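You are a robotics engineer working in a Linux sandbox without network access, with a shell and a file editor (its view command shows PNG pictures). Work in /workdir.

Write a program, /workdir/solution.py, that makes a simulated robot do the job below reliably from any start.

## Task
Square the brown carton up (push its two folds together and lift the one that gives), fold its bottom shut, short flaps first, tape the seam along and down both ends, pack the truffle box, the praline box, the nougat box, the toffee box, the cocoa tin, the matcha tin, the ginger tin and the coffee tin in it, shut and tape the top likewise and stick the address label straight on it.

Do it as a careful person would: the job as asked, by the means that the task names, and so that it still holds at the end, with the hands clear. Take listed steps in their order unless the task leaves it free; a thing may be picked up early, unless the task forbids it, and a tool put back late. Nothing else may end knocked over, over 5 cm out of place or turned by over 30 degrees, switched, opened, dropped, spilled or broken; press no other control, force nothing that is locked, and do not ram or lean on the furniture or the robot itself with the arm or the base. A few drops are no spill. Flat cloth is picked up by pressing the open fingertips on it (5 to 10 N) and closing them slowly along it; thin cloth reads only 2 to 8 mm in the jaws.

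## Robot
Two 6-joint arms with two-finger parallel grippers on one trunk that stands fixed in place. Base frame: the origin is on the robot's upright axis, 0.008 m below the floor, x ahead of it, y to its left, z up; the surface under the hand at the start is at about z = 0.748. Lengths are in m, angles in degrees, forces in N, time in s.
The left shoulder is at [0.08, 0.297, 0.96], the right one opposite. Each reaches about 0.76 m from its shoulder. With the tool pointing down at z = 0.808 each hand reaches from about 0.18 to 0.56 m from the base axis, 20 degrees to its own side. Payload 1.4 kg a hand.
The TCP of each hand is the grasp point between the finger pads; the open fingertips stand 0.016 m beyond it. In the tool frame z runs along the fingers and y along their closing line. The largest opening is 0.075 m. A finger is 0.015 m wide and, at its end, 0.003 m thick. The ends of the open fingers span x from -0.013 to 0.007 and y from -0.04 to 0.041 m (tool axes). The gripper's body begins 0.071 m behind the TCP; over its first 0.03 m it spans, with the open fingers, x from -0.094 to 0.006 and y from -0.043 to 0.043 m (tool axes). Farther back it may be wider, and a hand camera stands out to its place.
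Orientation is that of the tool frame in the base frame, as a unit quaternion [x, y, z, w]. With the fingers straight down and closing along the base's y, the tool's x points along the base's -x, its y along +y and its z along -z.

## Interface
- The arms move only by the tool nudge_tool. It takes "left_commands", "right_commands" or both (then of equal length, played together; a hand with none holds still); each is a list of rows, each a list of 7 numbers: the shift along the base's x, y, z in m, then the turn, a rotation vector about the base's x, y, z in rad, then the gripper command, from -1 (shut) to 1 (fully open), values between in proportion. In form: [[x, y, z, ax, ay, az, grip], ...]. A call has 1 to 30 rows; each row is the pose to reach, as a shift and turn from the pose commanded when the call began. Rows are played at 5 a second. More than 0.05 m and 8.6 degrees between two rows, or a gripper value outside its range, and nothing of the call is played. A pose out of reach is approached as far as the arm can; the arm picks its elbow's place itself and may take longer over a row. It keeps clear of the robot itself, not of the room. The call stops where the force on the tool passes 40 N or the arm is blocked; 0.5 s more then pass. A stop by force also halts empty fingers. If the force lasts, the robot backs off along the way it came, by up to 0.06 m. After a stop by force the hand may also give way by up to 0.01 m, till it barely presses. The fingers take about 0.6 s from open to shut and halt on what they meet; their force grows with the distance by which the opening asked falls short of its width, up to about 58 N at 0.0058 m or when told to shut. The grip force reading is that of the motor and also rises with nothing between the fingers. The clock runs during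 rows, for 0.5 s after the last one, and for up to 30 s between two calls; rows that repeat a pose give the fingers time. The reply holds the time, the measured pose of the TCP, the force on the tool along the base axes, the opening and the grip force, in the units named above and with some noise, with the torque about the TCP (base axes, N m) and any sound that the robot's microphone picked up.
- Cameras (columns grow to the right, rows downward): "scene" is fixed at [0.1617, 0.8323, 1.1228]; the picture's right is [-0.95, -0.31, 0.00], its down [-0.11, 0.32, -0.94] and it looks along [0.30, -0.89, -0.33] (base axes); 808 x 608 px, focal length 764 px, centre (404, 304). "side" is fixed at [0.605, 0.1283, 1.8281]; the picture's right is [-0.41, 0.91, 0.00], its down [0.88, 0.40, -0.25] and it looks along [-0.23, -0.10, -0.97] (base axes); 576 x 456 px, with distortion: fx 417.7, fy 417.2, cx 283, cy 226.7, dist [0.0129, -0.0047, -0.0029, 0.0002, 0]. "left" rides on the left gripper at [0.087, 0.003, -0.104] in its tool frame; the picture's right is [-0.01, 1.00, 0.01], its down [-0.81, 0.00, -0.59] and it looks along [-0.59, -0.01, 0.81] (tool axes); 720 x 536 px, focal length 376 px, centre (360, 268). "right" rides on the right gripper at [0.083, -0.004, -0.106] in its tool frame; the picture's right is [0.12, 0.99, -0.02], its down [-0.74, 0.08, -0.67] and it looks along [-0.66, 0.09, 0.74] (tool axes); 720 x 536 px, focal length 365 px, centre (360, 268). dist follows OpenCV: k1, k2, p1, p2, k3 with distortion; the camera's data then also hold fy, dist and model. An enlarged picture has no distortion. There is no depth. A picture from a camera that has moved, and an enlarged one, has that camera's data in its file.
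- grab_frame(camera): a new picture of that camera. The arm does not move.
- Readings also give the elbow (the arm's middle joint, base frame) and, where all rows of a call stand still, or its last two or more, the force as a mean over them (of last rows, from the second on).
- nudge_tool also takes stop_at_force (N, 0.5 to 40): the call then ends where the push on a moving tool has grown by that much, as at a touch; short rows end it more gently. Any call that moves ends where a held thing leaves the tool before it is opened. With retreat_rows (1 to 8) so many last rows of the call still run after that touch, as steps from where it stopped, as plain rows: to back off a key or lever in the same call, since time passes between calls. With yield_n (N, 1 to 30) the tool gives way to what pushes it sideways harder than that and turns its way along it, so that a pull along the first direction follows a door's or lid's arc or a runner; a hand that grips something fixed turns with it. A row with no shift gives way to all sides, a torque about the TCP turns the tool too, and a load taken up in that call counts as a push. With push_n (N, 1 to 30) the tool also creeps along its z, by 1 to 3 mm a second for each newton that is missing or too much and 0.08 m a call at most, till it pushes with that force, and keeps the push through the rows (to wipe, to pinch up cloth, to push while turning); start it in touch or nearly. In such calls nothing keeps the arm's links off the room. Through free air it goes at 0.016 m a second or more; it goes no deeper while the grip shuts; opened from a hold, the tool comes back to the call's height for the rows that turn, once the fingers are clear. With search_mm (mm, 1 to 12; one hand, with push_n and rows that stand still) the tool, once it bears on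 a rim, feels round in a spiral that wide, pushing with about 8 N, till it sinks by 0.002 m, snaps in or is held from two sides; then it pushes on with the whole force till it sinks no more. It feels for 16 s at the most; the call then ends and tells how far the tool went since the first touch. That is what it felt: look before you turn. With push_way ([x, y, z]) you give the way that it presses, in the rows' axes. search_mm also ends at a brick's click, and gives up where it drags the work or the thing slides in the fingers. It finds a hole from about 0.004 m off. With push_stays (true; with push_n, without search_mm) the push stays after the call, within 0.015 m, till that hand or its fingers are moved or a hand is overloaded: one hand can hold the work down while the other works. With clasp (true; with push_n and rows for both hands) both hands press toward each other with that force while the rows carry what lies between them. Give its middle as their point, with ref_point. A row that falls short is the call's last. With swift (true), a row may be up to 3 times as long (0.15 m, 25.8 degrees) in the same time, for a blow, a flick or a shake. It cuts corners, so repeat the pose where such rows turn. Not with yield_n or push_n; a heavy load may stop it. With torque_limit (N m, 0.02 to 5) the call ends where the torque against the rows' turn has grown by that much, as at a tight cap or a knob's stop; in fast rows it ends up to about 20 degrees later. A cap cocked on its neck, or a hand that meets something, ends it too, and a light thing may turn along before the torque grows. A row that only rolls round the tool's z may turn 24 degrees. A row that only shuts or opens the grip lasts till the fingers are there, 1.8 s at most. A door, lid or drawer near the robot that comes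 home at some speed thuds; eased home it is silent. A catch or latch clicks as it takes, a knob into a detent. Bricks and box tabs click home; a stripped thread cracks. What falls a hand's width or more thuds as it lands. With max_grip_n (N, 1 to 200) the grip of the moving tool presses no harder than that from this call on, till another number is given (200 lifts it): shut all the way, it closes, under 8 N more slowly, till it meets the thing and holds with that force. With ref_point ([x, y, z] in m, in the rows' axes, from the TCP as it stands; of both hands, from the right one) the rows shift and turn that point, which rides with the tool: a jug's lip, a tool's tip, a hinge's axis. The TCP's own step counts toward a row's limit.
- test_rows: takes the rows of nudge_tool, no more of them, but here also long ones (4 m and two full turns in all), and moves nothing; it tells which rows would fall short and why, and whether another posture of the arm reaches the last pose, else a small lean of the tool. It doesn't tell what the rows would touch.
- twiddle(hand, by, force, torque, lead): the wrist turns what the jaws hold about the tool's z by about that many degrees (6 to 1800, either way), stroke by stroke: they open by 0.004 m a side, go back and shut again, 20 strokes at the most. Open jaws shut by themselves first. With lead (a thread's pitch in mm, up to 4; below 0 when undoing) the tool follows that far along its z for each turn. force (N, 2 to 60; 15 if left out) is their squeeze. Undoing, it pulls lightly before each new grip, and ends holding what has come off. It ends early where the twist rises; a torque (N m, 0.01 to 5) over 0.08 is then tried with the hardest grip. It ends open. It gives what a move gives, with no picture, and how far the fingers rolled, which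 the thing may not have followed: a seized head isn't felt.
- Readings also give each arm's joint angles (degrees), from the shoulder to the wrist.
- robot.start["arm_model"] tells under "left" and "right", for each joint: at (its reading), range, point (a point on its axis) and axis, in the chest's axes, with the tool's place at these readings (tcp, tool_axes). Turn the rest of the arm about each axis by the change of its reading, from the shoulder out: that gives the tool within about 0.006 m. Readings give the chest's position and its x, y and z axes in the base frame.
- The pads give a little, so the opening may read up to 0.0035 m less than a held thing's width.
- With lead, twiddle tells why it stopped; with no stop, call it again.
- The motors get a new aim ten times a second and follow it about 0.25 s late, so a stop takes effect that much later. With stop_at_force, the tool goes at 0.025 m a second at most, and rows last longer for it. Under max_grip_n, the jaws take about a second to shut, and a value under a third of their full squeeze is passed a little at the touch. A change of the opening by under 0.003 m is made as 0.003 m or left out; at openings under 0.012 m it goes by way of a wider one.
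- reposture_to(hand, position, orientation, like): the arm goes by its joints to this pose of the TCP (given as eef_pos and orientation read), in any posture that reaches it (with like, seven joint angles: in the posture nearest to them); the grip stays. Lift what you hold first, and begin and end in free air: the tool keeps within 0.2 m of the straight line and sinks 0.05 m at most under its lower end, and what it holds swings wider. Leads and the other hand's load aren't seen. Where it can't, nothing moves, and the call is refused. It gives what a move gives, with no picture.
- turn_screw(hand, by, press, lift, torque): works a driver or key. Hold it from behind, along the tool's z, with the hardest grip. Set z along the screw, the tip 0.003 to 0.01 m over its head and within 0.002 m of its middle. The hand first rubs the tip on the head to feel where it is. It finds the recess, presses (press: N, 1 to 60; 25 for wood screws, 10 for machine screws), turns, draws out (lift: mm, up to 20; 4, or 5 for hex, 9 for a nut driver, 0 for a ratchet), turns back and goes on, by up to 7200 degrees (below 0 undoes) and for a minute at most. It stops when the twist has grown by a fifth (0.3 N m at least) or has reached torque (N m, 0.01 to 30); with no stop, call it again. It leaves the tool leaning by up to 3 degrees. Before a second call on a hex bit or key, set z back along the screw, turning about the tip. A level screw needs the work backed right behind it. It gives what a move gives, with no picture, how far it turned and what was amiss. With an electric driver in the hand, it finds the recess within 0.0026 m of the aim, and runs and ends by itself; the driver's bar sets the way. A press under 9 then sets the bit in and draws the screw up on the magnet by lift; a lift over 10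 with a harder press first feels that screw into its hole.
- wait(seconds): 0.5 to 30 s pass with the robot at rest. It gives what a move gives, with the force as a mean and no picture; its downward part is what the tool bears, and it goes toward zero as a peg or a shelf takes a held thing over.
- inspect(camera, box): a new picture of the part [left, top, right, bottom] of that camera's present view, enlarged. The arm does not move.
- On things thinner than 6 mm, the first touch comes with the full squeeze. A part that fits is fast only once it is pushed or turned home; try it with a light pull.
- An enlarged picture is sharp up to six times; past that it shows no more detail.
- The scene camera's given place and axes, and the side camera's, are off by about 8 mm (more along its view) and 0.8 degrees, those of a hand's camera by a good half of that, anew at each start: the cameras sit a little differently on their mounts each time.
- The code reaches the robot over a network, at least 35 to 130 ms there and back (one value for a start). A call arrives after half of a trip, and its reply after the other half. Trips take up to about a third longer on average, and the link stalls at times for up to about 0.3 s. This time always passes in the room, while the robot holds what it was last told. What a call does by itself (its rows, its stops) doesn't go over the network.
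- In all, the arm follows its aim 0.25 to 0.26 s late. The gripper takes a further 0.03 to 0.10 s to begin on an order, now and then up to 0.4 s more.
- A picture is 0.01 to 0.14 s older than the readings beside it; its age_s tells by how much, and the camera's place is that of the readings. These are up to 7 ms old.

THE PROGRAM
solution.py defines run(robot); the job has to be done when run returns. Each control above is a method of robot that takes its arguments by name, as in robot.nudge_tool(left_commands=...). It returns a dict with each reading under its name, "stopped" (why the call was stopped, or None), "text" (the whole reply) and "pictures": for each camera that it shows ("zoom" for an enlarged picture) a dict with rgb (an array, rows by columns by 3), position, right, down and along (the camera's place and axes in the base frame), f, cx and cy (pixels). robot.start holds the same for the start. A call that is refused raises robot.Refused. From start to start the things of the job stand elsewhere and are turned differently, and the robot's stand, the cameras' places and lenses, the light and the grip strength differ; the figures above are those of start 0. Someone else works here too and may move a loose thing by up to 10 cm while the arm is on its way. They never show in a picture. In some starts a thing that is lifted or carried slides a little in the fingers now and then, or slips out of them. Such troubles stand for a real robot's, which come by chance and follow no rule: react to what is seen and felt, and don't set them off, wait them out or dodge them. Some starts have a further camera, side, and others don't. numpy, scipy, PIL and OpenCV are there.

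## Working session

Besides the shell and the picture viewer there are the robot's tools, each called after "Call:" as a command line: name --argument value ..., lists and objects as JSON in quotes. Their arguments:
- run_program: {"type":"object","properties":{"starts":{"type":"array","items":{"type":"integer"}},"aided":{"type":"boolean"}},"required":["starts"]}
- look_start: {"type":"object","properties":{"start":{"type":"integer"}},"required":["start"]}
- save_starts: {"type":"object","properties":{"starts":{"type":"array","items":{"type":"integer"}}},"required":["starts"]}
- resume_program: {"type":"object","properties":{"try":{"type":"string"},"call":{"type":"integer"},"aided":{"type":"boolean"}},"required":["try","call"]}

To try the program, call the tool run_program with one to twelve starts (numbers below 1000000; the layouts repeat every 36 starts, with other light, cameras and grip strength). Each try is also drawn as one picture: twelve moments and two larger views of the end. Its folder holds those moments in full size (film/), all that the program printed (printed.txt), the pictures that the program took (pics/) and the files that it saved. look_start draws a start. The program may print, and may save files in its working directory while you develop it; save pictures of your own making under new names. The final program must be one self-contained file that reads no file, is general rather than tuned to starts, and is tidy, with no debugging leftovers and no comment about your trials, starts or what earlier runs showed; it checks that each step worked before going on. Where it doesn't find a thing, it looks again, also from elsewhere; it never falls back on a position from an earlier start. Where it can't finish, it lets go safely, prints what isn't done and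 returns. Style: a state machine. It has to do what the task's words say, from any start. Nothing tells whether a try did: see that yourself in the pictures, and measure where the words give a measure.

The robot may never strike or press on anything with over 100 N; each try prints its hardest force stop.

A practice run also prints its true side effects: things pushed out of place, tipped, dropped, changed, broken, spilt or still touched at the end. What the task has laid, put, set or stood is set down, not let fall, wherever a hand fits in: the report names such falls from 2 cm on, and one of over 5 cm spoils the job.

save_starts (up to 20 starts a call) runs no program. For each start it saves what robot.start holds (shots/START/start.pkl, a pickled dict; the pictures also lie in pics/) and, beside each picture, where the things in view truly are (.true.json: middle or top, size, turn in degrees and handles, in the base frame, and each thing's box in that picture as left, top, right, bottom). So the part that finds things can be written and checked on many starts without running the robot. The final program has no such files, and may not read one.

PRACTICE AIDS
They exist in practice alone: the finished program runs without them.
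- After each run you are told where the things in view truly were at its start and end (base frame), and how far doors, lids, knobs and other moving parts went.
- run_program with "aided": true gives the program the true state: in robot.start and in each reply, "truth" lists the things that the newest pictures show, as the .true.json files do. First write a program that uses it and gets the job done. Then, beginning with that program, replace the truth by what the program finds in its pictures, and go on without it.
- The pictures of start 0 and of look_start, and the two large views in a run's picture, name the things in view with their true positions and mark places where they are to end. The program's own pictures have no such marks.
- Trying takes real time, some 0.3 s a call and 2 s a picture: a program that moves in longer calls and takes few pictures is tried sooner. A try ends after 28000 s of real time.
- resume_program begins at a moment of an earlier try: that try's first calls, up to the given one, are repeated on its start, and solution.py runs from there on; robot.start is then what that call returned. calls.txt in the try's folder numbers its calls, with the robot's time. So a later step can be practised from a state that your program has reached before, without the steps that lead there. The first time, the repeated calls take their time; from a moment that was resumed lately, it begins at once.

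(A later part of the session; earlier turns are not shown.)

```bash
cd /workdir; cat src/7_cell.py src/5_carton.py
```

```text
# ---------------------------------------------------------------- knowing where things are

TABLE_ABOUT = .745


def check(condition, trouble):
    if not condition:
        raise Trouble(trouble)


def spread(Q, first, count):
    """So many postures that differ most from each other, in a short order."""
    chosen = [first]
    for _ in range(count):
        chosen.append(Q[np.min([np.linalg.norm((Q - q) * (1, 1, 1, 1, 1.3, .6), axis=1) for q in chosen], 0).argmax()])
    order = [chosen.pop(0)]
    while chosen:
        order.append(chosen.pop(int(np.argmin([np.abs(q - order[-1]).max() for q in chosen]))))
    return order[1:]


def raised(arm, yaw, lean=0, out=.27, z=1.):
    """A pose well above the table, at a bearing from the arm's base."""
    return Pose(vec(*arm.chain.base[:2], z) + heading(yaw) * out, rot(Z, yaw) @ rot(Y, -lean) @ DOWN)


class Cell(Rig):
    """The robot, with what it has seen of the things around it."""

    def __init__(self, robot):
        super().__init__(robot, robot.start['arm_model'])
        self.goods, self.gun, self.feeder, self.card = all_goods(), Gun('tape gun'), Feeder('label feeder'), Card('card')
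        self.table, self.carton, self.likely, self.views, self.scene_error = None, None, [], [], Pose()
        self.mounts = {arm: View(robot.start['pictures'][arm.name], [], arm).mount for arm in self.arms}

    def loose(self):
        """The things that stand on the table and may be put elsewhere."""
        things = [good for good in self.goods if not good.packed] + [self.gun]
        return [thing for thing in things if thing.pose and thing not in (self.left.held, self.right.held)]

    def fixed(self):
        return [block for thing in (self.table, self.feeder, self.card) if thing.pose for block in thing.blocks()]

    def blocks(self, *without):
        return self.fixed() + [block for thing in self.loose() + [self.carton] if thing not in without for block in thing.blocks()]

    def look(self, arm=None):
        """A new picture from a hand's camera, or from the scene camera."""
        camera = arm.name if arm else 'scene'
        view = View(self.call('grab_frame', camera=camera)['pictures'][camera], self.arms, arm)
        if not arm:
            view.pose = view.given @ self.scene_error
        return view

    def viewpoints(self, arm, target, distances, blocks, steep=.5):
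        """Postures in which the hand's camera sees a point over its fingers."""
        mount = self.mounts[arm]
        sight = mount.R @ unit(vec(0, -.25, 1))
        R = ATTITUDES[(ATTITUDES @ sight)[:, 2] < -steep]
        P = np.vstack([target - R @ (mount.p + sight * distance) for distance in distances])
        Q, margin = arm.chain.solve_all(P, np.tile(R, (len(distances), 1, 1)))
        Q = Q[margin > 10]
        Q = Q[self.space(arm, blocks, Arm.FULL, bool(self.other(arm).held)).gaps(Q) > .018] if len(Q) else Q
        check(len(Q), f'the {arm.name} hand finds no place to look from')
        return Q

    def aim_camera(self, arm, target, cost):
        """Bring a hand to the posture of least cost from which it sees a point."""
        self.move(arm, arm.chain.pose(min(self.viewpoints(arm, target, (.22, .3), self.blocks()), key=cost)), Arm.FULL)

    def overview(self):
        """Pictures of the whole table."""
        views, low = [], [Block(Pose((.6, 0, TABLE_ABOUT)), (.45, .9, .11))]
        for how in [(yaw, 0, .3, 1.) for yaw in (35, 0, -35)] + [(yaw, 15, .32, 1.08) for yaw in (-30, -5, 25)]:
            self.travel({arm: raised(arm, *how) for arm in self.arms}, low, Arm.FULL)
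            views += [self.look(arm) for arm in self.arms]
        return views + [self.look()], low

    def calibrate(self):
        """Find the flat carton, look at it from many postures and work out the errors of arms and cameras from that."""
        views, low = self.overview()
        brown, sheet = votes(views, BROWN, TABLE_ABOUT), oblong(-1, 1, -1, 1) * (LONG + SHORT, WALL + 2 * FLAP) / 2
        place, yaw, score = seek([(brown, filled(sheet * .95), 1), (brown, border(sheet * 1.12), -.5)], range(-150, -29, 3))
        check(score > .5, 'the flat carton is not in sight')
        low += [Block(Pose((place[0] + .37, 0, .9)), (.2, .6, .17)), Block(Pose((.5, place[1] * .7, 1)), (.5, .015, .5))]
        tours = [spread(self.viewpoints(arm, place + vec(0, arm.side * .06, TABLE_ABOUT), (.26, .31, .36), low, .55), arm.q, 8)
                 for arm in self.arms]
        for postures in zip(*tours):
            self.travel({arm: arm.chain.pose(q) for arm, q in zip(self.arms, postures)}, low[:2])
            views += [self.look(arm) for arm in self.arms]

        def cameras(x):
            errors = dict(zip(self.arms, x[4:34].reshape(2, -1)))
            return [v.arm.camera(v.read_q, v.mount, errors[v.arm]) if v.arm else v.given @ twist(x[34:]) for v in views]

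        flat_carton, doubt = Carton(corner=2), np.r_[np.radians([1, .7, .7, 2, 2, 3]), np.repeat([.007, .004, .007], 3)]
        fit = Fit(lambda x: flat_carton.placed(x[:3], x[3], True).solids(), np.r_[place[:2], TABLE_ABOUT, yaw, np.zeros(36)],
                  np.r_[.03, .03, .015, 5, doubt, doubt, .006, .006, [.012] * 4], views, (45, 30, 18, 10, 6, 4, 3), 16, cameras)
        check(fit.share > .5, 'the pictures of the flat carton do not agree')
        for arm, errors in zip(self.arms, fit.x[4:34].reshape(2, -1)):
            arm.calibrate(errors)
        for view, pose in zip(views, cameras(fit.x)):
            view.pose = pose
        self.scene_error, self.carton = twist(fit.x[34:]), flat_carton.placed(fit.x[:3], fit.x[3], True)
        self.table = Table(views, fit.x[2])
        return views

    def find(self, thing, views):
        """Seek a thing on the table. A good is sought where nothing else stands and two pictures show it."""
        allowed, points = self.table.inside(CELLS) > -.03, CELLS + Z * (self.table.z + .02)
        if isinstance(thing, Good):
            allowed &= sum(view.shows(points, view.project(points)) for view in views) > 1
            for block in [block for other in self.loose() if other is not thing for block in other.blocks()]:
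                allowed &= block.distance(points) > .012
        return thing.find(views, self.table.z, allowed)

    def search(self, thing, arm, around):
        """Look for a thing from several sides."""
        views = []
        for q in spread(self.viewpoints(arm, around, (.32, .4), self.blocks()), arm.q, 4):
            self.move(arm, arm.chain.pose(q), Arm.FULL)
            views += [self.look(arm)] + [self.look()] * (not views)
            if len(views) > 2 and self.find(thing, views):
                return
        raise Trouble(f'the {thing.name} is not to be found')

    def relocate(self, thing, arm, guess):
        """Measure a thing from a hand, and search for it if it is not near a guess. Tells whether it was."""
        thing.pose = guess
        there = thing.refine([self.look(arm)], guess)
        if not there:
            self.search(thing, arm, guess.p)
        return there

    def confirm(self, thing, arm):
        """Measure a thing from the hand that is about to take it. Returns how it lies against where it was thought to."""
        thought = thing.pose
        if not self.relocate(thing, arm, thought):
            raise Moved(f'the {thing.name} was not where it had been')
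        if norm(thing.pose.p - thought.p) > .015 or angle(thing.pose.R, thought.R) > 12:
            raise Moved(f'the {thing.name} has shifted')
        return thing.pose @ thought.inv()

    def fit_carton(self, views, guess):
        """How well the pictures bear out a carton near a guess (over 1 where they do), that carton and the cameras' places."""
        def carton(x):
            return guess.changed(None, x[4], **dict(zip(guess.folds, x[5:]))).placed(x[:3], x[3], guess.lying)

        fit = Fit(lambda x: carton(x).solids(), [*guess.middle[:2], self.table.z, guess.pose.yaw, guess.corner, *guess.folds.values()],
                  [.02, .02, .002, 8, .01 if guess.closed else 12, 6, 6, 6, 6], views, (36, 24, 16, 10, 6, 4, 3))
        return fit.overlap(BROWN) + .4 * fit.share, carton(fit.x), fit.cameras

    def seek_carton(self, views):
        """Guesses of the carton anywhere on the table, standing or lying."""
        carton, guesses = self.carton, []
        for lying, corner in ((False, 90), (True, 90)) if carton.closed else ((False, 75), (True, 75), (True, 35), (True, 3)):
            model = carton.changed(None, corner).placed(vec(0, 0, 0), 0, lying)
            high = model.points().max(0)
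            brown, outline = votes(views, BROWN, self.table.z + high[2] * .6), oblong(-1, 1, -1, 1) * high[:2]
            for yaws in np.arange(-180, 0, 6).reshape(3, -1):
                place, yaw, _ = seek([(brown, filled(outline * .85), 1), (brown, border(outline * 1.2), -.5)], yaws,
                                     self.table.inside(CELLS) > 0)
                guesses.append(model.placed(place + Z * self.table.z, carton.pose.yaw + wrap(yaw - carton.pose.yaw, 180), lying))
        return guesses

    def see_carton(self, *others):
        """Look at the carton from both sides and measure it, beginning at the thought state and at other likely ones."""
        target, arms = self.carton.points().mean(0), [arm for arm in self.arms if not arm.held]
        blocks = self.blocks() + [Block(Pose((.5, np.clip(target[1], -.08, .08), 1)), (.5, .03, .5))]
        for outward, enough in ((-5, 1.04), (20, 1)):
            goals = {}
            for arm in arms:
                Q, usual = self.viewpoints(arm, target, (.36, .42), blocks), arm.solve(raised(arm, arm.side * outward, 20, .3, 1.1))[0]
                goals[arm] = arm.chain.pose(Q[np.linalg.norm((Q - usual) * (2, 1, 1, 1, 1, .5), axis=1).argmin()])
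            self.travel(goals, self.blocks(), Arm.FULL)
            *_, scene = views = [self.look(arm) for arm in arms] + [self.look()]
            scene.doubt = scene.doubt * (1 + len(arms))
            fits = [self.fit_carton(views, guess) for guess in (self.carton, *others)]
            if max(fit[0] for fit in fits) < 1.13:
                fits += [self.fit_carton(views, guess) for guess in self.seek_carton(views)]
                fits.append(self.fit_carton(views, max(fits, key=lambda fit: fit[0])[1]))
            quality, carton, cameras = max(fits, key=lambda fit: fit[0])
            if quality > enough:
                self.carton, self.views, self.scene_error = carton, views, scene.given.inv() @ cameras[scene]
                scene.pose = cameras[scene]
                return carton
        raise Trouble('the carton is not to be made out')

    def confirm_carton(self, within=.014):
        """With the hands where they are, make sure that the carton has stayed in its place. Returns it as it is seen."""
        quality, carton, _ = self.fit_carton([self.look(arm) for arm in self.arms if arm.held is not self.gun] + [self.look()], self.carton)
        if quality < .97 or np.abs(carton.points() - self.carton.points())[:, :2].max() > within:
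            raise Moved('the carton has shifted')
        return carton.placed(vec(*carton.foot[:2], self.table.z), carton.pose.yaw, carton.lying)

    def move(self, arm, pose, opening=None, swept=None):
        """Bring one hand to a pose. The other one makes way if it is idle."""
        other, goals = self.other(arm), {arm: pose}
        swept = swept or arm.balls(arm.solve(pose)[0], arm.hand(opening))
        if not other.busy and gap_between(swept, other.balls())[0] < .02:
            goals[other] = raised(other, other.side * 35)
        self.travel(goals, self.blocks(), {arm: opening})

    def approach(self, *steps, opening=None):
        """Bring hands to where their steps begin."""
        if len(steps) == 1:
            self.move(steps[0].arm, steps[0].aims[0].pose, opening, steps[0].swept)
        else:
            self.travel({step.arm: step.aims[0].pose for step in steps}, self.blocks(), opening)
        self.settle(*(step.arm for step in steps))


# ---------------------------------------------------------------- the carton

LONG, SHORT, WALL, FLAP, BOARD, SLOT = .23, .16, .101, .08, .0035, .0043
ENDS, SIDES = ('right', 'left'), ('front', 'back')


class Carton:
    """The carton. Its frame lies amid the hinges of the open end, z out of that end, x toward the right wall."""

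    def __init__(self, pose=Pose(), corner=90, closed=False, folds=None):
        self.pose, self.corner, self.closed = pose, corner, closed
        self.folds = dict.fromkeys(ENDS + SIDES, 0) | (folds or {})
        self.depth = WALL + (BOARD if closed else FLAP)

    def changed(self, pose=None, corner=None, **folds):
        return Carton(pose or self.pose, corner or self.corner, self.closed, self.folds | folds)

    def placed(self, foot, yaw, lying=False):
        """On the table with the middle of its walls over a point: open end up, or lying on its front wall."""
        if not lying:
            return self.changed(flat(foot + Z * self.depth, yaw))
        R = rot(Z, yaw) @ rot(X, 90)
        return self.changed(Pose(foot + Z * (BOARD + SHORT / 2 * sin(self.corner)) + R[:, 2] * WALL / 2, R))

    def facing(self, yaw):
        """The same standing carton, with its walls named so that its frame is turned about this far."""
        if abs(wrap(self.pose.yaw - yaw)) < 90:
            return self
        return self.changed(self.pose @ flat((0, 0, 0), 180), **dict(zip(ENDS[::-1] + SIDES[::-1], self.folds.values())))

    @property
    def lying(self):
        return self.pose.R[2, 2] < .7

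    @property
    def middle(self):
        return self.pose @ vec(0, 0, -WALL / 2)

    @property
    def foot(self):
        return vec(*self.middle[:2], self.points()[:, 2].min())

    def points(self):
        """Points all over the room that it takes."""
        u, v, w = np.mgrid[-.5:.5:8j, -.5:.5:6j, -self.depth:FLAP * cos(min(self.folds.values())):8j].reshape(3, -1)
        return self.pose @ np.column_stack([u * (LONG + 2 * BOARD) + v * SHORT * cos(self.corner),
                                            v * (SHORT * sin(self.corner) + 2 * BOARD), w])

    def hinge(self, side):
        """Frame on the middle of a flap's hinge, x out of the wall, and half the hinge's length."""
        across, sign = heading(self.corner), 1 if side in ('right', 'back') else -1
        if side in SIDES:
            return self.pose @ flat(sign * across * SHORT / 2, sign * 90), LONG / 2
        return self.pose @ flat(vec(sign * LONG / 2, 0, -BOARD), self.corner - sign * 90), SHORT / 2

    def flap(self, side, fold):
        """Frame on the middle of the hinge: z toward the flap's free edge, x out of its outer face."""
        return self.hinge(side)[0] @ Pose(R=rot(Y, -fold))

    def blocks(self, without=()):
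        blocks = []
        for side, fold in self.folds.items():
            hinge, half = self.hinge(side)
            blocks.append(Block(hinge @ Pose((BOARD / 2, 0, -self.depth / 2)), (BOARD / 2, half, self.depth / 2)))
            if side not in without:
                blocks.append(Block(self.flap(side, fold) @ Pose((BOARD / 2, 0, FLAP / 2)), (BOARD / 2, half, FLAP / 2)))
        return blocks

    def solids(self):
        solids = []
        for side, fold in self.folds.items():
            hinge, half = self.hinge(side)
            height, sheet = WALL - 2 * BOARD * (side in ENDS), oblong(0, BOARD, SLOT - half, half - SLOT)
            far = hinge @ Pose((0, 0, -height), rot(X, 180) @ rot(Y, -90 * self.closed))
            solids += [Solid(hinge, oblong(0, BOARD, -half, half), -height, 0, BROWN),
                       Solid(hinge @ Pose(R=rot(Y, -fold)), sheet, 0, FLAP, BROWN, fold < 75),
                       Solid(far, sheet, 0, FLAP, BROWN, not self.closed)]
        return solids
```

```bash
cd /workdir; cat dev/u.py; cat dev/tr.sh; sed -n '/#180/,$p' runs/090_start38/log.txt | head -20; tail -22 runs/090_start38/log.txt | head -3; grep -n "" runs/090_start38/log.txt | sed -n 10,32p
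```

```text
import os; os.environ['OPENBLAS_NUM_THREADS']='1'
import glob, pickle, time, json, sys
from PIL import Image
for f in sorted(glob.glob('/workdir/src/[0-9]*.py')): exec(compile(open(f).read(), f, 'exec'))
np.set_printoptions(precision=3, suppress=True, linewidth=170)
SURVEYED=[1,2,4,7,9,10,11,13,14,15,16,17]
def start_of(n): return pickle.load(open(f'/workdir/shots/{n}/start.pkl','rb'))
def arms_of(n):
    s=start_of(n); return [Arm(h,s['arm_model'][h],s) for h in ('left','right')]
def survey_views(n, arms, names=None, run='059'):
    d=f'/workdir/runs/{run}_start{n}/'; out=[]
    for c in pickle.load(open(d+'log.pkl','rb')):
        if c['cam']=='side' or not c['name'] or (names and c['name'] not in names): continue
        for a,r in zip(arms,c['arms']): a.read_pose,a.read_q,a.width=Pose(r['p'],r['R']),r['q'],r['w']
        v=View(dict(c,rgb=np.array(Image.open(d+c['name']+'.png').convert('RGB'))),arms,{a.name:a for a in arms}.get(c['cam'])); v.name=c['name']; out.append(v)
    return out
def truth_of(n): return pickle.load(open(f'/workdir/runs/059_start{n}/truth.pkl','rb'))
def grid(ims, cols, path='/tmp/g.png'):
    h=max(i.shape[0] for i in ims); w=max(i.shape[1] for i in ims)
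    ims=[np.pad(i,((0,h-i.shape[0]),(0,w-i.shape[1]),(0,0))) for i in ims]; ims+=[ims[0]*0]*(-len(ims)%cols)
    cv2.imwrite(path,np.vstack([np.hstack(ims[i:i+cols]) for i in range(0,len(ims),cols)]))
def drawn(found, w=400, crop=False):
    m,off,pl=found; v=m.view; im=v.rgb[:,:,::-1]; o=np.zeros(2)
    if crop:
        c=(m.pixels.max(0)+m.pixels.min(0))/2; r=max((m.pixels.max(0)-m.pixels.min(0))*(.5,.67))+15; o=c-(r,r*.75)
        im=cv2.getRectSubPix(np.ascontiguousarray(im),(int(2*r),int(1.5*r)),tuple(map(float,c))); o=c-(np.array(im.shape[1::-1])-1)/2
    s=w/im.shape[1]; im=cv2.resize(im,None,fx=s,fy=s,interpolation=cv2.INTER_AREA if s<1 else cv2.INTER_CUBIC)
    for p,f,t in zip((m.pixels-o+.5)*s-.5,off,pl):
        cv2.circle(im,tuple(np.round(p*8).astype(int).tolist()),9,(0,255,0) if t>.4 and abs(f)<1.5 else (0,0,255) if t>.4 else (255,0,0),-1,cv2.LINE_AA,3)
    cv2.putText(im,getattr(v,'name',''),(3,14),0,.5,(0,255,255),1); return im
def show(fits, cols=3, w=500, crop=False):
    grid([drawn(f,w,crop) for fit in (fits if isinstance(fits,list) else [fits]) for f in fit.found],cols)
def calibrated(n):
    x=pickle.load(open('/workdir/dev/cal.pkl','rb'))[n]; arms=arms_of(n)
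    arms[0].calibrate(x[4:19]); arms[1].calibrate(x[19:34]); V=survey_views(n,arms)
    for v in V:
        if not v.arm: v.pose=v.given@twist(x[34:])
    T=truth_of(n); t=T['brown carton']; G=flat(x[:3],x[3])@flat(vec(*t['centre'])-Z*BOARD/2,t['yaw']).inv()
    return arms,V,x,{k:flat(G@t['centre'],t['yaw']) for k,t in T.items() if 'yaw' in t and 'centre' in t}
exec(compile(open('/workdir/dev/spy.py').read(),'/workdir/dev/spy.py','exec'))
def state(run,n=None):
    d='/workdir/runs/%s_start%s/'%tuple(run.split('_')); n=n or int(open(d+'index.txt').read().split('\n')[-2].split()[0]); return load(d+'s%d.pkl'%n)
def view(run,name):
    d,T=load('/workdir/runs/%s_start%s/v/%s.pkl'%(*run.split('_'),name)); v=View.__new__(View); v.__dict__.update(d); v.rgb=cv2.imdecode(d['rgb'],1); v.truth=T; return v
def why(arm,pose,blocks,opening=.045,hand=None):
    q,m=arm.solve(pose); S=Space(arm.chain,hand_balls(opening) if hand is None else hand,blocks); c,r=arm.chain.balls(q,S.hand); r=r+S.slack
    g=sorted(((b.distance(c[0,3:])-r[3:]).min(),i,int((b.distance(c[0,3:])-r[3:]).argmin())+3-len(arm.chain.link)) for i,b in enumerate(S.blocks))[:2]
    return 'm%.0f q%s '%(m,np.degrees(q).round().astype(int))+' '.join('gap%.0f blk%s ball%d'%(a*1e3,mm(S.blocks[i].pose.p),k) for a,i,k in g)
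def unfolded(v,c,px=2000):
    """picture of left wall, top and right wall laid flat"""
    s,y=np.meshgrid(np.arange(-.225,.225,1/px),np.arange(.085,-.085,-1/px)); h=LONG/2+BOARD
    P=c.pose@np.column_stack([np.clip(s,-h,h).ravel(),y.ravel(),(BOARD-np.maximum(np.abs(s)-h,0)).ravel()])
    uv=v.project(P)[0] if isinstance(v.project(P),tuple) else v.project(P)
    im=cv2.remap(v.rgb[:,:,::-1],uv[:,:2].reshape(*s.shape,2).astype(np.float32),None,cv2.INTER_LINEAR)
    for k in (-h-.05,-h,h,h+.05): cv2.line(im,(int((k+.225)*px),0),(int((k+.225)*px),25),(255,255,0),1); cv2.line(im,(int((k+.225)*px),im.shape[0]),(int((k+.225)*px),im.shape[0]-25),(255,255,0),1)
    return im
def truths(run):
    f=open('/workdir/runs/%s_start%s/truths.pkl'%tuple(run.split('_')),'rb'); out={}
    while True:
        try: n,t,a=pickle.load(f); out[n]=(t,a)
        except EOFError: return out
def inside(run, calls, n0=None):
    job=state(run,n0); T=truths(run); last={}
    for n in calls:
        if n not in T: continue
        t,a=T[n]; job.truth=t; m,yaw,*_=job.true_carton(); C=flat((*m[:2],job.table.z),yaw).inv()
        p=C@job.left.chain.pose(a[0][0]); s='%d tip%s z%s'%(n,mm(p@TIP),np.round(p.R[:2,2]*57).astype(int))
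        for g in job.goods:
            k=t.get(g.name); q=C@(job.G@vec(*k['centre']))
            if abs(q[0])<.12 and abs(q[1])<.09:
                d=' %s%s y%.0f t%.0f'%(g.name[:4],mm(q),wrap(k.get('yaw',0)-yaw,90),k.get('tilt',0))
                if d!=last.get(g.name): s+=d; last[g.name]=d
        print(s)
def labels(run, a, b):
    job=state(run); T=truths(run); last=None
    for n in range(a,b):
        if n not in T: continue
        job.truth=t=T[n][0]; m,yaw,*_=job.true_carton(); k=t['address label']
        s='%s y%.0f t%.0f z%s'%(mm(flat((*m[:2],job.table.z),yaw).inv()@(job.G@vec(*k['centre']))),wrap(k['yaw']+90-yaw,180),k['tilt'],mm(vec(*k['foot_top_z'])+job.G.p[2]-job.table.z))
        if s!=last: print(n,s); last=s
def stows(run):
    import re
    job=state(run); T=truths(run); L=open('/workdir/runs/%s_start%s/trace.txt'%tuple(run.split('_'))).read().split('\n')
    N=[(int(l.split()[0][1:]),l.split()[2]) for l in L if l]
    def at(n):
        job.truth=T[n][0]; m,yaw,*_=job.true_carton(); return flat((*m[:2],job.table.z),yaw)
    for i,(n,w) in enumerate(N):
        if w=='stow.lower' and not N[i-1][1].endswith(('lower','lower.settle')):
            e=next((k for k,v in N[i:] if v.endswith(('release','recover'))),n); a=N[i-1][0]; C0,C1=at(a),at(e)
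            tip=lambda k,C: C.inv()@job.left.chain.pose(T[k][1][0][0])
            p=tip(e,C1)
            print(n,'top',mm((tip(a,C0)@TIP)[:2]),'down',mm(tip(n,C0)@TIP),'end',mm(p@TIP),'z',np.round(p.R[:2,2]*57).astype(int),'cam%+d'%np.sign(p.R[0,0]),'pushed',mm((C0.inv()@C1.p)[:2]),'%.0f'%(C1.yaw-C0.yaw),'age',a-min(T[a][0][k]['n'] for k in ('brown carton','brown carton back wall')))
def fits_of(run):
    class U(pickle.Unpickler):
        def persistent_load(s,k): return globals()[k]
    f=open('/workdir/runs/%s_start%s/fits.pkl'%tuple(run.split('_')),'rb'); out=[]
    while True:
        try: out.append(U(f).load())
        except EOFError: return out
def cfit(views,guess,z):
    def carton(x): return guess.changed(None, x[4], **dict(zip(guess.folds, x[5:]))).placed(x[:3], x[3], guess.lying)
    fit = Fit(lambda x: carton(x).solids(), [*guess.middle[:2], z, guess.pose.yaw, guess.corner, *guess.folds.values()],[.02, .02, .002, 8, .01 if guess.closed else 12, 6, 6, 6, 6], views, (36, 24, 16, 10, 6, 4, 3))
    return fit
def jumps(run):
    job=state(run); T=truths(run); last={}
    W={int(l.split()[0][1:]):l.split()[2] for l in open('/workdir/runs/%s_start%s/trace.txt'%tuple(run.split('_')))}
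    for n in sorted(T):
        t,a=T[n]
        for k,v in t.items():
            if not k.endswith(('box','tin','gun','label')) or v['n']!=n: continue
            c=job.G@vec(*v['centre']); H=[arm.chain.pose(x[0]) for arm,x in zip(job.arms,a)]; i=int(norm(H[1].p-c)<norm(H[0].p-c)); d=norm(H[i].p-c)
            up=v['foot_top_z'][0]+job.G.p[2]-job.table.z>.02; rel=H[i].inv()@c
            if k in last:
                n0,c0,d0,up0,rel0=last[k]
                if not up and not up0 and norm(c-c0)>.012: print(run,n0,n,W.get(n),k,'moved',mm(c-c0),'hand at %.0f->%.0f'%(d0*1e3,d*1e3))
                if up and up0 and max(d,d0)<(.09 if 'gun' in k else .025) and norm(rel-rel0)>.005 and 'label' not in k: print(run,n0,n,W.get(n),k,'slid',mm(rel-rel0))
            last[k]=(n,c,d,up,rel)
def bends(run,side):
    T=truths(run); job=state(run); L=[l.split() for l in open('/workdir/runs/%s_start%s/trace.txt'%tuple(run.split('_')))]
    seq=[]
    for l in L+[['#0','','']]:
        n=int(l[0][1:])
        if l[2]=='fold.bend':
            job.truth=T[n][0]; m,yaw,_,_,f,_=job.true_carton(); i=int(l[3][0]=='r'); C=flat(m+Z*WALL/2,yaw).inv(); p=C@job.arms[i].chain.pose(T[n][1][i][0])
            seq.append((n,p,f,l[3][0]))
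        elif seq:
            y=(seq[0][1]@TIP)[1]
            if (y>.06 if side=='back' else y<-.06):
                s=np.sign(y); p=seq[0][1]
                print(run,seq[0][0],seq[0][3],'x%.0f'%((p@TIP)[0]*1e3),'z',np.round(p.R[:2,2]*57).astype(int),'cam',np.round(p.R[:2,0]*(1,s),1),' '.join('%.0f:%.0f,%.0f'%(f[side],((p@TIP)[1]*s-.08+.08*sin(f[side]))*1e3,((p@TIP)[2]-.08*cos(f[side]))*1e3) for n,p,f,_ in seq[:-1]))
            seq=[]
def packed(run,n):
    job=state(run,n); t=job.truth; m,yaw,*_=job.true_carton(); C=flat((*m[:2],job.table.z),yaw).inv()
    print(run,n,' '.join('%s%s%s%s'%(g.name[:3],mm(C@(job.G@vec(*t[g.name]['centre']))),'y%.0f'%wrap(t[g.name].get('yaw',0)-yaw,90)*g.square,'t%.0f'%t[g.name]['tilt']*(t[g.name].get('tilt',0)>2))+'?'*(n-t[g.name]['n']>8) for g in job.goods))
def placings(run):
    import re
    d='/workdir/runs/%s_start%s/'%tuple(run.split('_')); T=truths(run); L=open(d+'trace.txt').read().split('\n'); S=[int(l.split()[0]) for l in open(d+'index.txt')]; out=[]
    for i,l in enumerate(L):
        if 'stow.release' in l:
            n=int(l.split()[0][1:]); j=state(run,min(k for k in S if k>n)); j0=state(run,max(k for k in S if k<n)); k=sum(g.packed for g in j0.goods)
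            g=next((a for a,b in zip(j.goods,j0.goods) if a.packed and not b.packed),None)
            if not g: continue
            j.truth=T[n-2][0]; m,yaw,*_=j.true_carton(); C=flat((*m[:2],j.table.z),yaw).inv(); tip=j.left.chain.pose(T[n-2][1][0][0])@TIP; c=lambda t:j.G@vec(*t[g.name]['centre'])
            out.append('%+.0f:tip%.0f cart%+.0f grip%+.0f =%.0f'%tuple(1e3*vec(PLACES[k][1],(j.carton.pose.inv()@tip)[0],(C@j.carton.pose.p)[0],(C@c(j.truth)-C@tip)[0],(C@c(T[n+1][0]))[0])))
    print(run,' | '.join(out[:6]))
def tape_checks(pat):
    import re
    for f in sorted(glob.glob('/workdir/runs/%s/log.txt'%pat)):
        run=f.split('/')[-2].replace('_start','_')
        for m in re.finditer(r'#(\d+) bare (\d+)',open(f).read()):
            n=int(m[1]); job=state(run,n); yield run,n,int(m[2]),job,[v for v in job.views if v.arm]+[view(run,'%dr'%n)]
def end_patch(job,views,side,px=1100):
    c=job.carton; y,z=np.meshgrid(np.arange(-.07,.07,1/px),np.arange(.005,-.07,-1/px)); P=c.pose@np.column_stack([np.full(y.size,side*(LONG/2+BOARD)),y.ravel(),z.ravel()])
    v=max(views,key=lambda v:unit(v.pose.p-P.mean(0))@c.pose.R[:,0]*side)
    return np.clip(v.colours(v.project(P).reshape(*y.shape,2))*170,0,255).astype(np.uint8)[:,:,::-1].copy()
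def true_c(job,truth,guess):
    job.truth=truth; job.carton=guess; m,yaw,_,corner,f,_=job.true_carton(); return guess.changed(None,corner,**f).placed(vec(*m[:2],job.table.z),yaw,guess.lying)
#!/bin/sh
# tr.sh run from to   (repeats of the carton's truth and of the caller are left out)
awk -v a=$2 -v b=$3 '{n=substr($1,2)+0} n>=a && n<=b' /workdir/runs/$1/trace.txt | python3 -c "
import sys,re
last=who=None
for l in sys.stdin:
    head,_,rest=l.rstrip().partition(' | '); t,_,x=rest.partition(' !! '); n,_,w,h=head.split(' ',3)
    h=re.sub(r'-0([,)])',r'0\1',h).replace('(',' ').replace(')','')
    print(n,'' if w==who else w.split('.')[-1],h,'' if t==last else '|'+t,re.sub(r'[\[\]\x27]|heard: |,? ?stops so far: .','',x)[:40]); last,who=t,w
"
= take_stock -> draw_back #260 418s cpu44
= draw_back -> take_stock #263 426s cpu44
  #271 see 0.89 (395,-26,82) y-61 LY c84 f93/93/51/58 | T(454,-81,131) y-61 t90 c88 f92/46/46/92?
10:= square -> stand #95 164s cpu21
11:  #112 see 1.25 (432,-108,132) y-46 UP c78 f2/1/-4/0 | T(432,-106,131) y-46 t90 c65 f0/0/-4/0?
12:= stand -> stand #112 196s cpu22
13:  #129 see 1.26 (452,-127,133) y-47 UP c95 f3/1/-5/0 | T(450,-127,131) y-47 t90 c94 f0/0/-4/1?
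14:= stand -> stand #129 226s cpu24
15:= stand -> fold #129 226s cpu24
16:  #151 see 1.26 (474,-155,131) y-44 UP c88 f70/1/-4/-0 | T(474,-153,131) y-44 t90 c88 f68/-0/-4/1?
17:= fold -> fold #151 261s cpu25
18:  #173 see 1.24 (459,-134,131) y-44 UP c88 f64/65/-4/0 | T(458,-132,131) y-44 t90 c88 f62/66/-4/1?
19:= fold -> fold #173 292s cpu27
20:  !! 183 fold.crease None ['stopped in row 2 (right hand): the held thing left the tool; the commanded pose is now the']
21:  #189 see 1.25 (460,-138,130) y-41 UP c88 f93/65/-4/-0 | T(458,-137,131) y-41 t90 c88 f101/65/-4/1?
22:= fold -> fold #189 316s cpu28
23:  !! 199 fold.crease None ['stopped in row 2 (right hand): the held thing left the tool; the commanded pose is now the']
24:  #205 see 1.27 (460,-137,130) y-42 UP c88 f93/93/-4/0 | T(459,-136,131) y-41 t90 c88 f101/94/-4/1?
25:= fold -> fold #205 340s cpu29
26:  #225 see 1.25 (449,-154,131) y-42 UP c88 f93/93/46/-2 | T(448,-153,131) y-42 t90 c88 f93/90/46/-1?
27:= fold -> fold #225 367s cpu30
28:  #249 see 0.89 (397,-24,82) y-61 LY c85 f93/93/47/59 | T(454,-81,131) y-61 t90 c88 f92/46/46/92?
29:fold: the carton is not to be made out
30:= fold -> draw_back #249 401s cpu38
31:= draw_back -> take_stock #252 410s cpu38
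32:  #260 see 0.89 (399,-32,82) y-61 LY c81 f93/93/51/57 | T(454,-81,131) y-61 t90 c88 f92/46/46/92?
```

```bash
cd /workdir; cat src/3_see.py
```

```text
# ---------------------------------------------------------------- pictures

def chroma(rgb):
    logs = np.log(rgb + 6)
    return np.stack([logs[..., 0] - logs[..., 1], logs[..., 2] - logs[..., 1]], -1)


def sample(image, pixels):
    rows = pixels.reshape(len(pixels), -1, 2).astype(np.float32)
    return cv2.remap(image, rows, None, cv2.INTER_LINEAR, borderMode=cv2.BORDER_REPLICATE).reshape(pixels.shape[:-1] + image.shape[2:])


class Colour:
    """Ranges of hue (degrees), of strength (0 to 1) and of lightness (the table's is 1)."""

    def __init__(self, hue=None, strength=(-1, 2), light=(-1, 9)):
        self.hue, self.strength, self.light = hue, strength, light

    def likeness(self, rgb):
        """1 for this colour, -1 for another, 0 where it is too dark to tell."""
        hue, strength, light = np.moveaxis(cv2.cvtColor(rgb.reshape(len(rgb), -1, 3), cv2.COLOR_RGB2HSV).reshape(rgb.shape), -1, 0)
        alike = np.minimum(np.minimum(strength - self.strength[0], self.strength[1] - strength) / .06,
                           np.minimum(light - self.light[0], self.light[1] - light) / .06)
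        if self.hue is None:
            return np.clip(alike, -1, 1)
        alike = np.minimum(alike, ((self.hue[1] - self.hue[0]) / 2 - np.abs(wrap(hue - sum(self.hue) / 2))) / 4)
        return np.clip(alike, -1, 1) * np.clip((light - .15) / .15, np.where(alike > 0, .4, 0), 1).astype(np.float32)


BROWN, RED, AMBER = Colour((20, 52), (.22, 2)), Colour((-8, 16), (.55, 2)), Colour((24, 44), (.58, 2))
NAVY, DARK = Colour((195, 235), (.12, 2), (-1, .8)), Colour(light=(-1, .55))
WHITE, CREAM = Colour(None, (-1, .15), (1.1, 9)), Colour(None, (-1, .3), (1.1, 9))


class View:
    """A picture, balanced on the grey table, and its camera (x right, y down, z along)."""
    COARSE = 6

    def __init__(self, data, arms, arm=None):
        rgb, self.f, self.centre = np.asarray(data['rgb'], np.uint8), data['f'], vec(data['cx'], data['cy']) - .5
        if data.get('dist') is not None:
            K, plain = (np.array([[self.f, 0, self.centre[0]], [0, fy, self.centre[1]], [0, 0, 1]]) for fy in (data['fy'], self.f))
            rgb = cv2.undistort(rgb, K, np.array(data['dist']), None, plain)
        self.rgb, self.size = cv2.GaussianBlur(rgb, (0, 0), .7), vec(*rgb.shape[1::-1])
        self.given = self.pose = Pose(data['position'], frame(data['along'], vec(*data['right'])))
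        self.arm, self.doubt = arm, np.repeat([.0015, .004], 3)
        if arm:
            self.read_q, self.mount = arm.read_q, arm.read_pose.inv() @ self.given
            self.pose = arm.camera(self.read_q, self.mount)
        self.gain, self.covered = self.balance(), self.cover(arms)

    def balance(self):
        few = self.rgb[::self.COARSE, ::self.COARSE].reshape(-1, 3).astype(np.float32)
        few = few[(few.max(1) < 250) & (few.max(1) > .5 * np.percentile(few.max(1), 85))]
        tints, grey, white = chroma(few), np.zeros(2), 170
        for width in (.25, .12, .06, .04):
            near = np.linalg.norm(tints - grey, axis=1) < width
            if near.sum() > 150:
                grey, white = np.median(tints[near], 0), np.median(few[near, 1])
        return (np.exp([-grey[0], 0, -grey[1]]) / white).astype(np.float32)

    def lattice(self):
        return np.stack(np.meshgrid(*(np.arange(0, n, self.COARSE) for n in self.size)), -1)

    def cover(self, arms):
        """A coarse picture of how far along each ray an arm is met."""
        rays = self.rays(self.lattice()).astype(np.float32)
        rays /= np.linalg.norm(rays, axis=2, keepdims=True)
        covered = np.full(rays.shape[:2], 9, np.float32)
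        for arm in arms:
            centres, radii = arm.chain.balls(arm.q, arm.hand())
            for centre, radius in zip(centres[0] - self.pose.p, radii + (.002 if arm is self.arm else .006)):
                far = norm(centre)
                if centre @ self.pose.R[:, 2] > .04 and far > radius:
                    np.minimum(covered, far, covered, where=rays @ centre.astype(np.float32) > math.sqrt(far ** 2 - radius ** 2))
        return covered

    def project(self, points, pose=None):
        pose = pose or self.pose
        q = (points - pose.p) @ pose.R
        return q[..., :2] / np.maximum(q[..., 2:], .002) * self.f + self.centre

    def rays(self, pixels, pose=None):
        flat_rays = (pixels - self.centre) / self.f
        return np.concatenate([flat_rays, np.ones_like(flat_rays[..., :1])], -1) @ (pose or self.pose).R.T

    def shows(self, points, pixels):
        """Which points lie in the picture with no arm before them."""
        inside = ((pixels >= 3) & (pixels <= self.size - 4)).all(-1)
        column, row = np.moveaxis(np.rint(np.where(inside[..., None], pixels, 0) / self.COARSE - .1).astype(int), -1, 0)
        return inside & (self.covered[row, column] > np.linalg.norm(points - self.pose.p, axis=-1))

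    def colours(self, pixels):
        return sample(self.rgb, pixels) * self.gain


# ---------------------------------------------------------------- seeking things on the table

CELL = .005
CELLS = np.moveaxis(np.mgrid[20:220, -180:160, :1][..., 0], 0, -1) * CELL


def votes(views, colour, height):
    """A map of the table: how much the pictures agree on this colour at this height."""
    points, total, count = CELLS + Z * height, 0, .5
    for view in views:
        pixels = view.project(points)
        seen = view.shows(points, pixels)
        total, count = total + colour.likeness(view.colours(pixels)) * seen, count + seen
    return (total / count).astype(np.float32)


def seek(probes, yaws, allowed=True):
    """The place, turn and score at which probes (a map, points, a weight) add up to most."""
    best = (None, 0, -np.inf)
    for yaw in yaws:
        score = 0
        for table, points, weight in probes:
            cells = np.rint(np.asarray(points)[:, :2] @ rot(Z, yaw)[:2, :2].T / CELL).astype(int)
            n = np.abs(cells).max()
            kernel = np.zeros((2 * n + 1, 2 * n + 1), np.float32)
            np.add.at(kernel, tuple(cells.T + n), weight / len(cells))
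            score = score + cv2.filter2D(table, -1, kernel, borderType=cv2.BORDER_CONSTANT)
        score = np.where(allowed, score, -9)
        cell = np.unravel_index(score.argmax(), score.shape)
        if score[cell] > best[2]:
            best = (CELLS[cell], yaw, float(score[cell]))
    return best


def oblong(x0, x1, y0, y1):
    return np.array([(x0, y0), (x1, y0), (x1, y1), (x0, y1)])


def disc(x, y, radius, n=20):
    return np.array([(x + radius * cos(a), y + radius * sin(a)) for a in np.arange(n) * 360 / n])


def line(a, b):
    return np.linspace(a, b, int(math.dist(a, b) / CELL) + 1, endpoint=False)


def border(outline):
    """Points along an outline."""
    return np.vstack([line(a, b) for a, b in zip(outline, np.roll(outline, -1, 0))])


def filled(outline):
    """Points all over a convex outline."""
    middle = outline.mean(0)
    return np.vstack([border(middle + (outline - middle) * s) for s in (.2, .4, .6, .8, 1)])


# ---------------------------------------------------------------- fitting shapes to pictures

class Solid:
    """A prism: a convex outline (anticlockwise in the pose's xy) between two heights. A fluted one has a cut edge on top."""

    def __init__(self, pose, outline, low, high, colour=None, fluted=False):
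        self.n, self.colour, self.fluted = len(outline), colour, fluted
        corners = np.empty((2, self.n, 3))
        corners[..., :2], corners[0, :, 2], corners[1, :, 2] = outline, low, high
        self.corners, self.up = pose @ corners.reshape(-1, 3), pose.R[:, 2]

    @cached_property
    def faces(self):
        """Outward normals and offsets of the sides, then of the bottom and the top."""
        low = self.corners[:self.n]
        normals = np.cross(np.roll(low, -1, 0) - low, self.up)
        normals = np.vstack([normals / np.linalg.norm(normals, axis=1)[:, None], -self.up, self.up])
        return normals, (normals * np.vstack([low, low[0], self.corners[self.n]])).sum(1)

    def rim(self, eye):
        """Pairs of corners between a face that the eye sees and one that it doesn't."""
        normals, offsets = self.faces
        seen, n = normals @ eye > offsets, self.n
        pairs = [(i, i + n) for i in range(n) if seen[i] != seen[i - 1]]
        return pairs + [(i + k * n, (i + 1) % n + k * n) for k in (0, 1) for i in range(n) if seen[i] != seen[n + k]]

    def met(self, eye, rays):
        """How far along each ray it is met (infinite for a miss)."""
        normals, offsets = self.faces
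        slope = rays @ normals.T
        t = (offsets - normals @ eye) / np.where(np.abs(slope) < 1e-9, 1e-9, slope)
        enter, leave = np.where(slope < 0, t, 0).max(-1), np.where(slope < 0, np.inf, t).min(-1)
        return np.where(enter < leave, enter, np.inf)


class Marks:
    """Points on the outlines and cut edges of solids, as far as a camera sees them."""

    def __init__(self, solids, view, pose, step):
        self.solids, self.view = solids, view
        corners, first, lines = np.vstack([s.corners for s in solids]), 0, []
        for k, solid in enumerate(solids):
            if solid.colour:
                lines += [(first + i, first + i, first + j, first + j, k, 0) for i, j in solid.rim(pose.p)]
            if solid.fluted and unit(pose.p - solid.corners[4]) @ solid.up > .2:
                lines.append((first + 4, first + 5, first + 6, first + 7, k, 1))
            first += len(solid.corners)
        lines = np.array(lines, int).reshape(-1, 6)
        p, q = corners[lines[:, :2]].mean(1), corners[lines[:, 2:4]].mean(1)
        length = np.linalg.norm(q - p, axis=1)
        counts = np.clip(length * view.f / np.linalg.norm((p + q) / 2 - pose.p, axis=1) / step + .5, 0, 40).astype(int)
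        line = np.repeat(np.arange(len(lines)), counts)
        share = (np.arange(len(line)) - (np.cumsum(counts) - counts)[line] + .5) / counts[line]
        self.ends, self.weights = lines[line, :4], np.column_stack([1 - share, 1 - share, share, share]) / 2
        points, owners, fluted = self.points(corners), lines[line, 4], lines[line, 5] > 0
        pixels, depth = view.project(points, pose), (points - pose.p) @ pose.R[:, 2]
        along = view.project(points + ((q - p) / length[:, None])[line] * .001, pose) - pixels
        normals = along[:, ::-1] * (1, -1) / (np.linalg.norm(along, axis=1)[:, None] + 1e-9)
        inward = view.project(np.array([s.corners.mean(0) for s in solids])[owners] * .02 + points * .98, pose)
        normals *= np.where(((pixels - inward) * normals).sum(1) < 0, -1, 1)[:, None]
        keep, rays = view.shows(points, pixels), view.rays(np.stack([pixels, pixels + normals * 1.2]), pose)
        for solid in solids:
            straight, beside = solid.met(pose.p, rays)
            alike = np.array([s.colour is solid.colour for s in solids])[owners]
            keep &= (straight > depth - .003) & (np.isinf(beside) | ~alike | fluted)
        self.ends, self.weights, self.pixels, self.normals, self.owners, self.fluted, self.depth = (
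            k[keep] for k in (self.ends, self.weights, pixels, normals, owners, fluted, depth))

    def points(self, corners):
        return (corners[self.ends] * self.weights[..., None]).sum(1)

    def offsets(self, reach):
        """How far along each normal the picture has that edge, and how plainly (0 to 1)."""
        view, fluted, span = self.view, self.fluted, int(np.clip(reach / 2, 3, 8))
        steps = np.arange(-reach - span - 1, reach + span + 2)
        lines = self.pixels[:, None] + self.normals[:, None] * steps[:, None]
        rgb, response = view.colours(lines), np.zeros(lines.shape[:2], np.float32)
        kernel = np.sign(np.arange(span, -span - 1, -1.))[None] / (2 * span)
        for colour in {self.solids[k].colour for k in set(self.owners[~fluted])}:
            mine = np.array([s.colour is colour for s in self.solids])[self.owners] & ~fluted
            response[mine] = cv2.filter2D(colour.likeness(rgb[mine]), -1, kernel) * 2 - .7
        if fluted.any():
            across = self.normals[fluted, None, None, ::-1] * (1, -1) * view.f / self.depth[fluted, None, None, None]
            band = view.colours(lines[fluted][:, :, None] + across * np.linspace(-.006, .006, 13)[:, None])
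            light = band.max(-1)
            ripple = np.abs(np.diff(light, axis=2)).mean(2) / (light.mean(2) + .1) * (BROWN.likeness(band.mean(2)) > -.2)
            response[fluted] = np.tanh(cv2.GaussianBlur(ripple, (0, 1), 1.5) * 6) * 1.3 - .3
        i = (response - .3 * (steps / reach) ** 2 - 9 * (np.abs(steps) > reach)).argmax(1)
        rows, near = np.arange(len(i))[:, None], np.clip(i[:, None] + np.arange(-2, 3), 1, len(steps) - 2)
        slope = np.linalg.norm(np.diff(rgb, axis=1), axis=2)
        peak = np.where(fluted[:, None], response[rows, near], (slope[:, 1:] + slope[:, :-1])[rows, near - 1])
        peak = (peak - peak.min(1)[:, None]) ** 2 + 1e-9
        return (steps[near] * peak).sum(1) / peak.sum(1), np.clip(response[rows[:, 0], i] * 1.5, 0, 1)


class Fit:
    """Adjusts a shape's numbers, and each camera within its doubt, until the shape's edges lie on the pictures'."""

    def __init__(self, shape, guess, doubt, views, reaches=(28, 18, 12, 8, 5, 4, 3), step=9, cameras=None):
        n, cameras = len(guess), cameras or (lambda x: [view.pose for view in views])
        start, doubt = np.r_[guess, np.zeros(6 * len(views))], np.concatenate([doubt] + [v.doubt for v in views])
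        x = start.copy()
        for reach in reaches:
            solids, poses = shape(x[:n]), cameras(x[:n])
            corners = np.vstack([s.corners for s in solids])
            varied = [(np.vstack([s.corners for s in shape(y)]), cameras(y)) for y in x[:n] + np.diag(doubt[:n]) * .01]
            J, miss, trust, self.found = [np.zeros((0, len(x)))], [[]], [[]], []
            for k, view in enumerate(views):
                own = slice(n + 6 * k, n + 6 * k + 6)
                slip = twist(x[own])
                marks = Marks(solids, view, poses[k] @ slip, step)
                if not len(marks.pixels):
                    continue
                offset, plain = marks.offsets(reach)
                points, rows = marks.points(corners), np.zeros((len(offset), len(x)))
                shifted = [view.project(marks.points(c), p[k] @ slip) for c, p in varied]
                shifted += [view.project(points, poses[k] @ twist(y)) for y in x[own] + np.diag(view.doubt) * .01]
                rows[:, np.r_[:n, own]] = (((np.array(shifted) - marks.pixels) * marks.normals).sum(2) * 100).T
                J, miss, trust = J + [rows], miss + [offset], trust + [plain]
                self.found.append((marks, offset, plain))
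            J, miss, trust = np.vstack(J), np.concatenate(miss), np.concatenate(trust)
            change = np.zeros(len(x))
            for width in reach * np.array([1, .6, .4, .3, .25, .25]):
                weighed = J.T * (trust / (1 + ((miss - J @ change) / width) ** 2) ** 2 / (1 + width) ** 2 / 3)
                change = np.linalg.solve(weighed @ J + np.eye(len(x)), weighed @ miss + (start - x) / doubt)
            x += change * doubt
        agree = trust * (np.abs(miss - J @ change) < 1.5)
        self.x, self.count, self.share = x[:n], float(agree.sum()), float(agree.sum() / max(len(agree), 1))
        self.solids = shape(self.x)
        self.cameras = {view: pose @ twist(slip) for view, pose, slip in zip(views, cameras(self.x), x[n:].reshape(-1, 6))}

    def overlap(self, colour):
        """1 if the shape has this colour all over and nothing right beside it has, else less by the share that differs."""
        wrong, area = 0, 0
        for view, pose in self.cameras.items():
            pixels = view.lattice()[::2, ::2]
            rays = view.rays(pixels, pose)
            far = np.min([solid.met(pose.p, rays) for solid in self.solids], 0) * np.linalg.norm(rays, axis=2)
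            seen, inside, alike = view.covered[::2, ::2] > np.minimum(far, 2), np.isfinite(far), colour.likeness(view.colours(pixels))
            beside = (cv2.dilate(inside.astype(np.uint8), np.ones((7, 7))) > 0) & ~inside
            wrong, area = wrong + (seen & (inside & (alike < -.5) | beside & (alike > .6))).sum(), area + (seen & inside).sum()
        return (area - wrong) / (area + 5)
```

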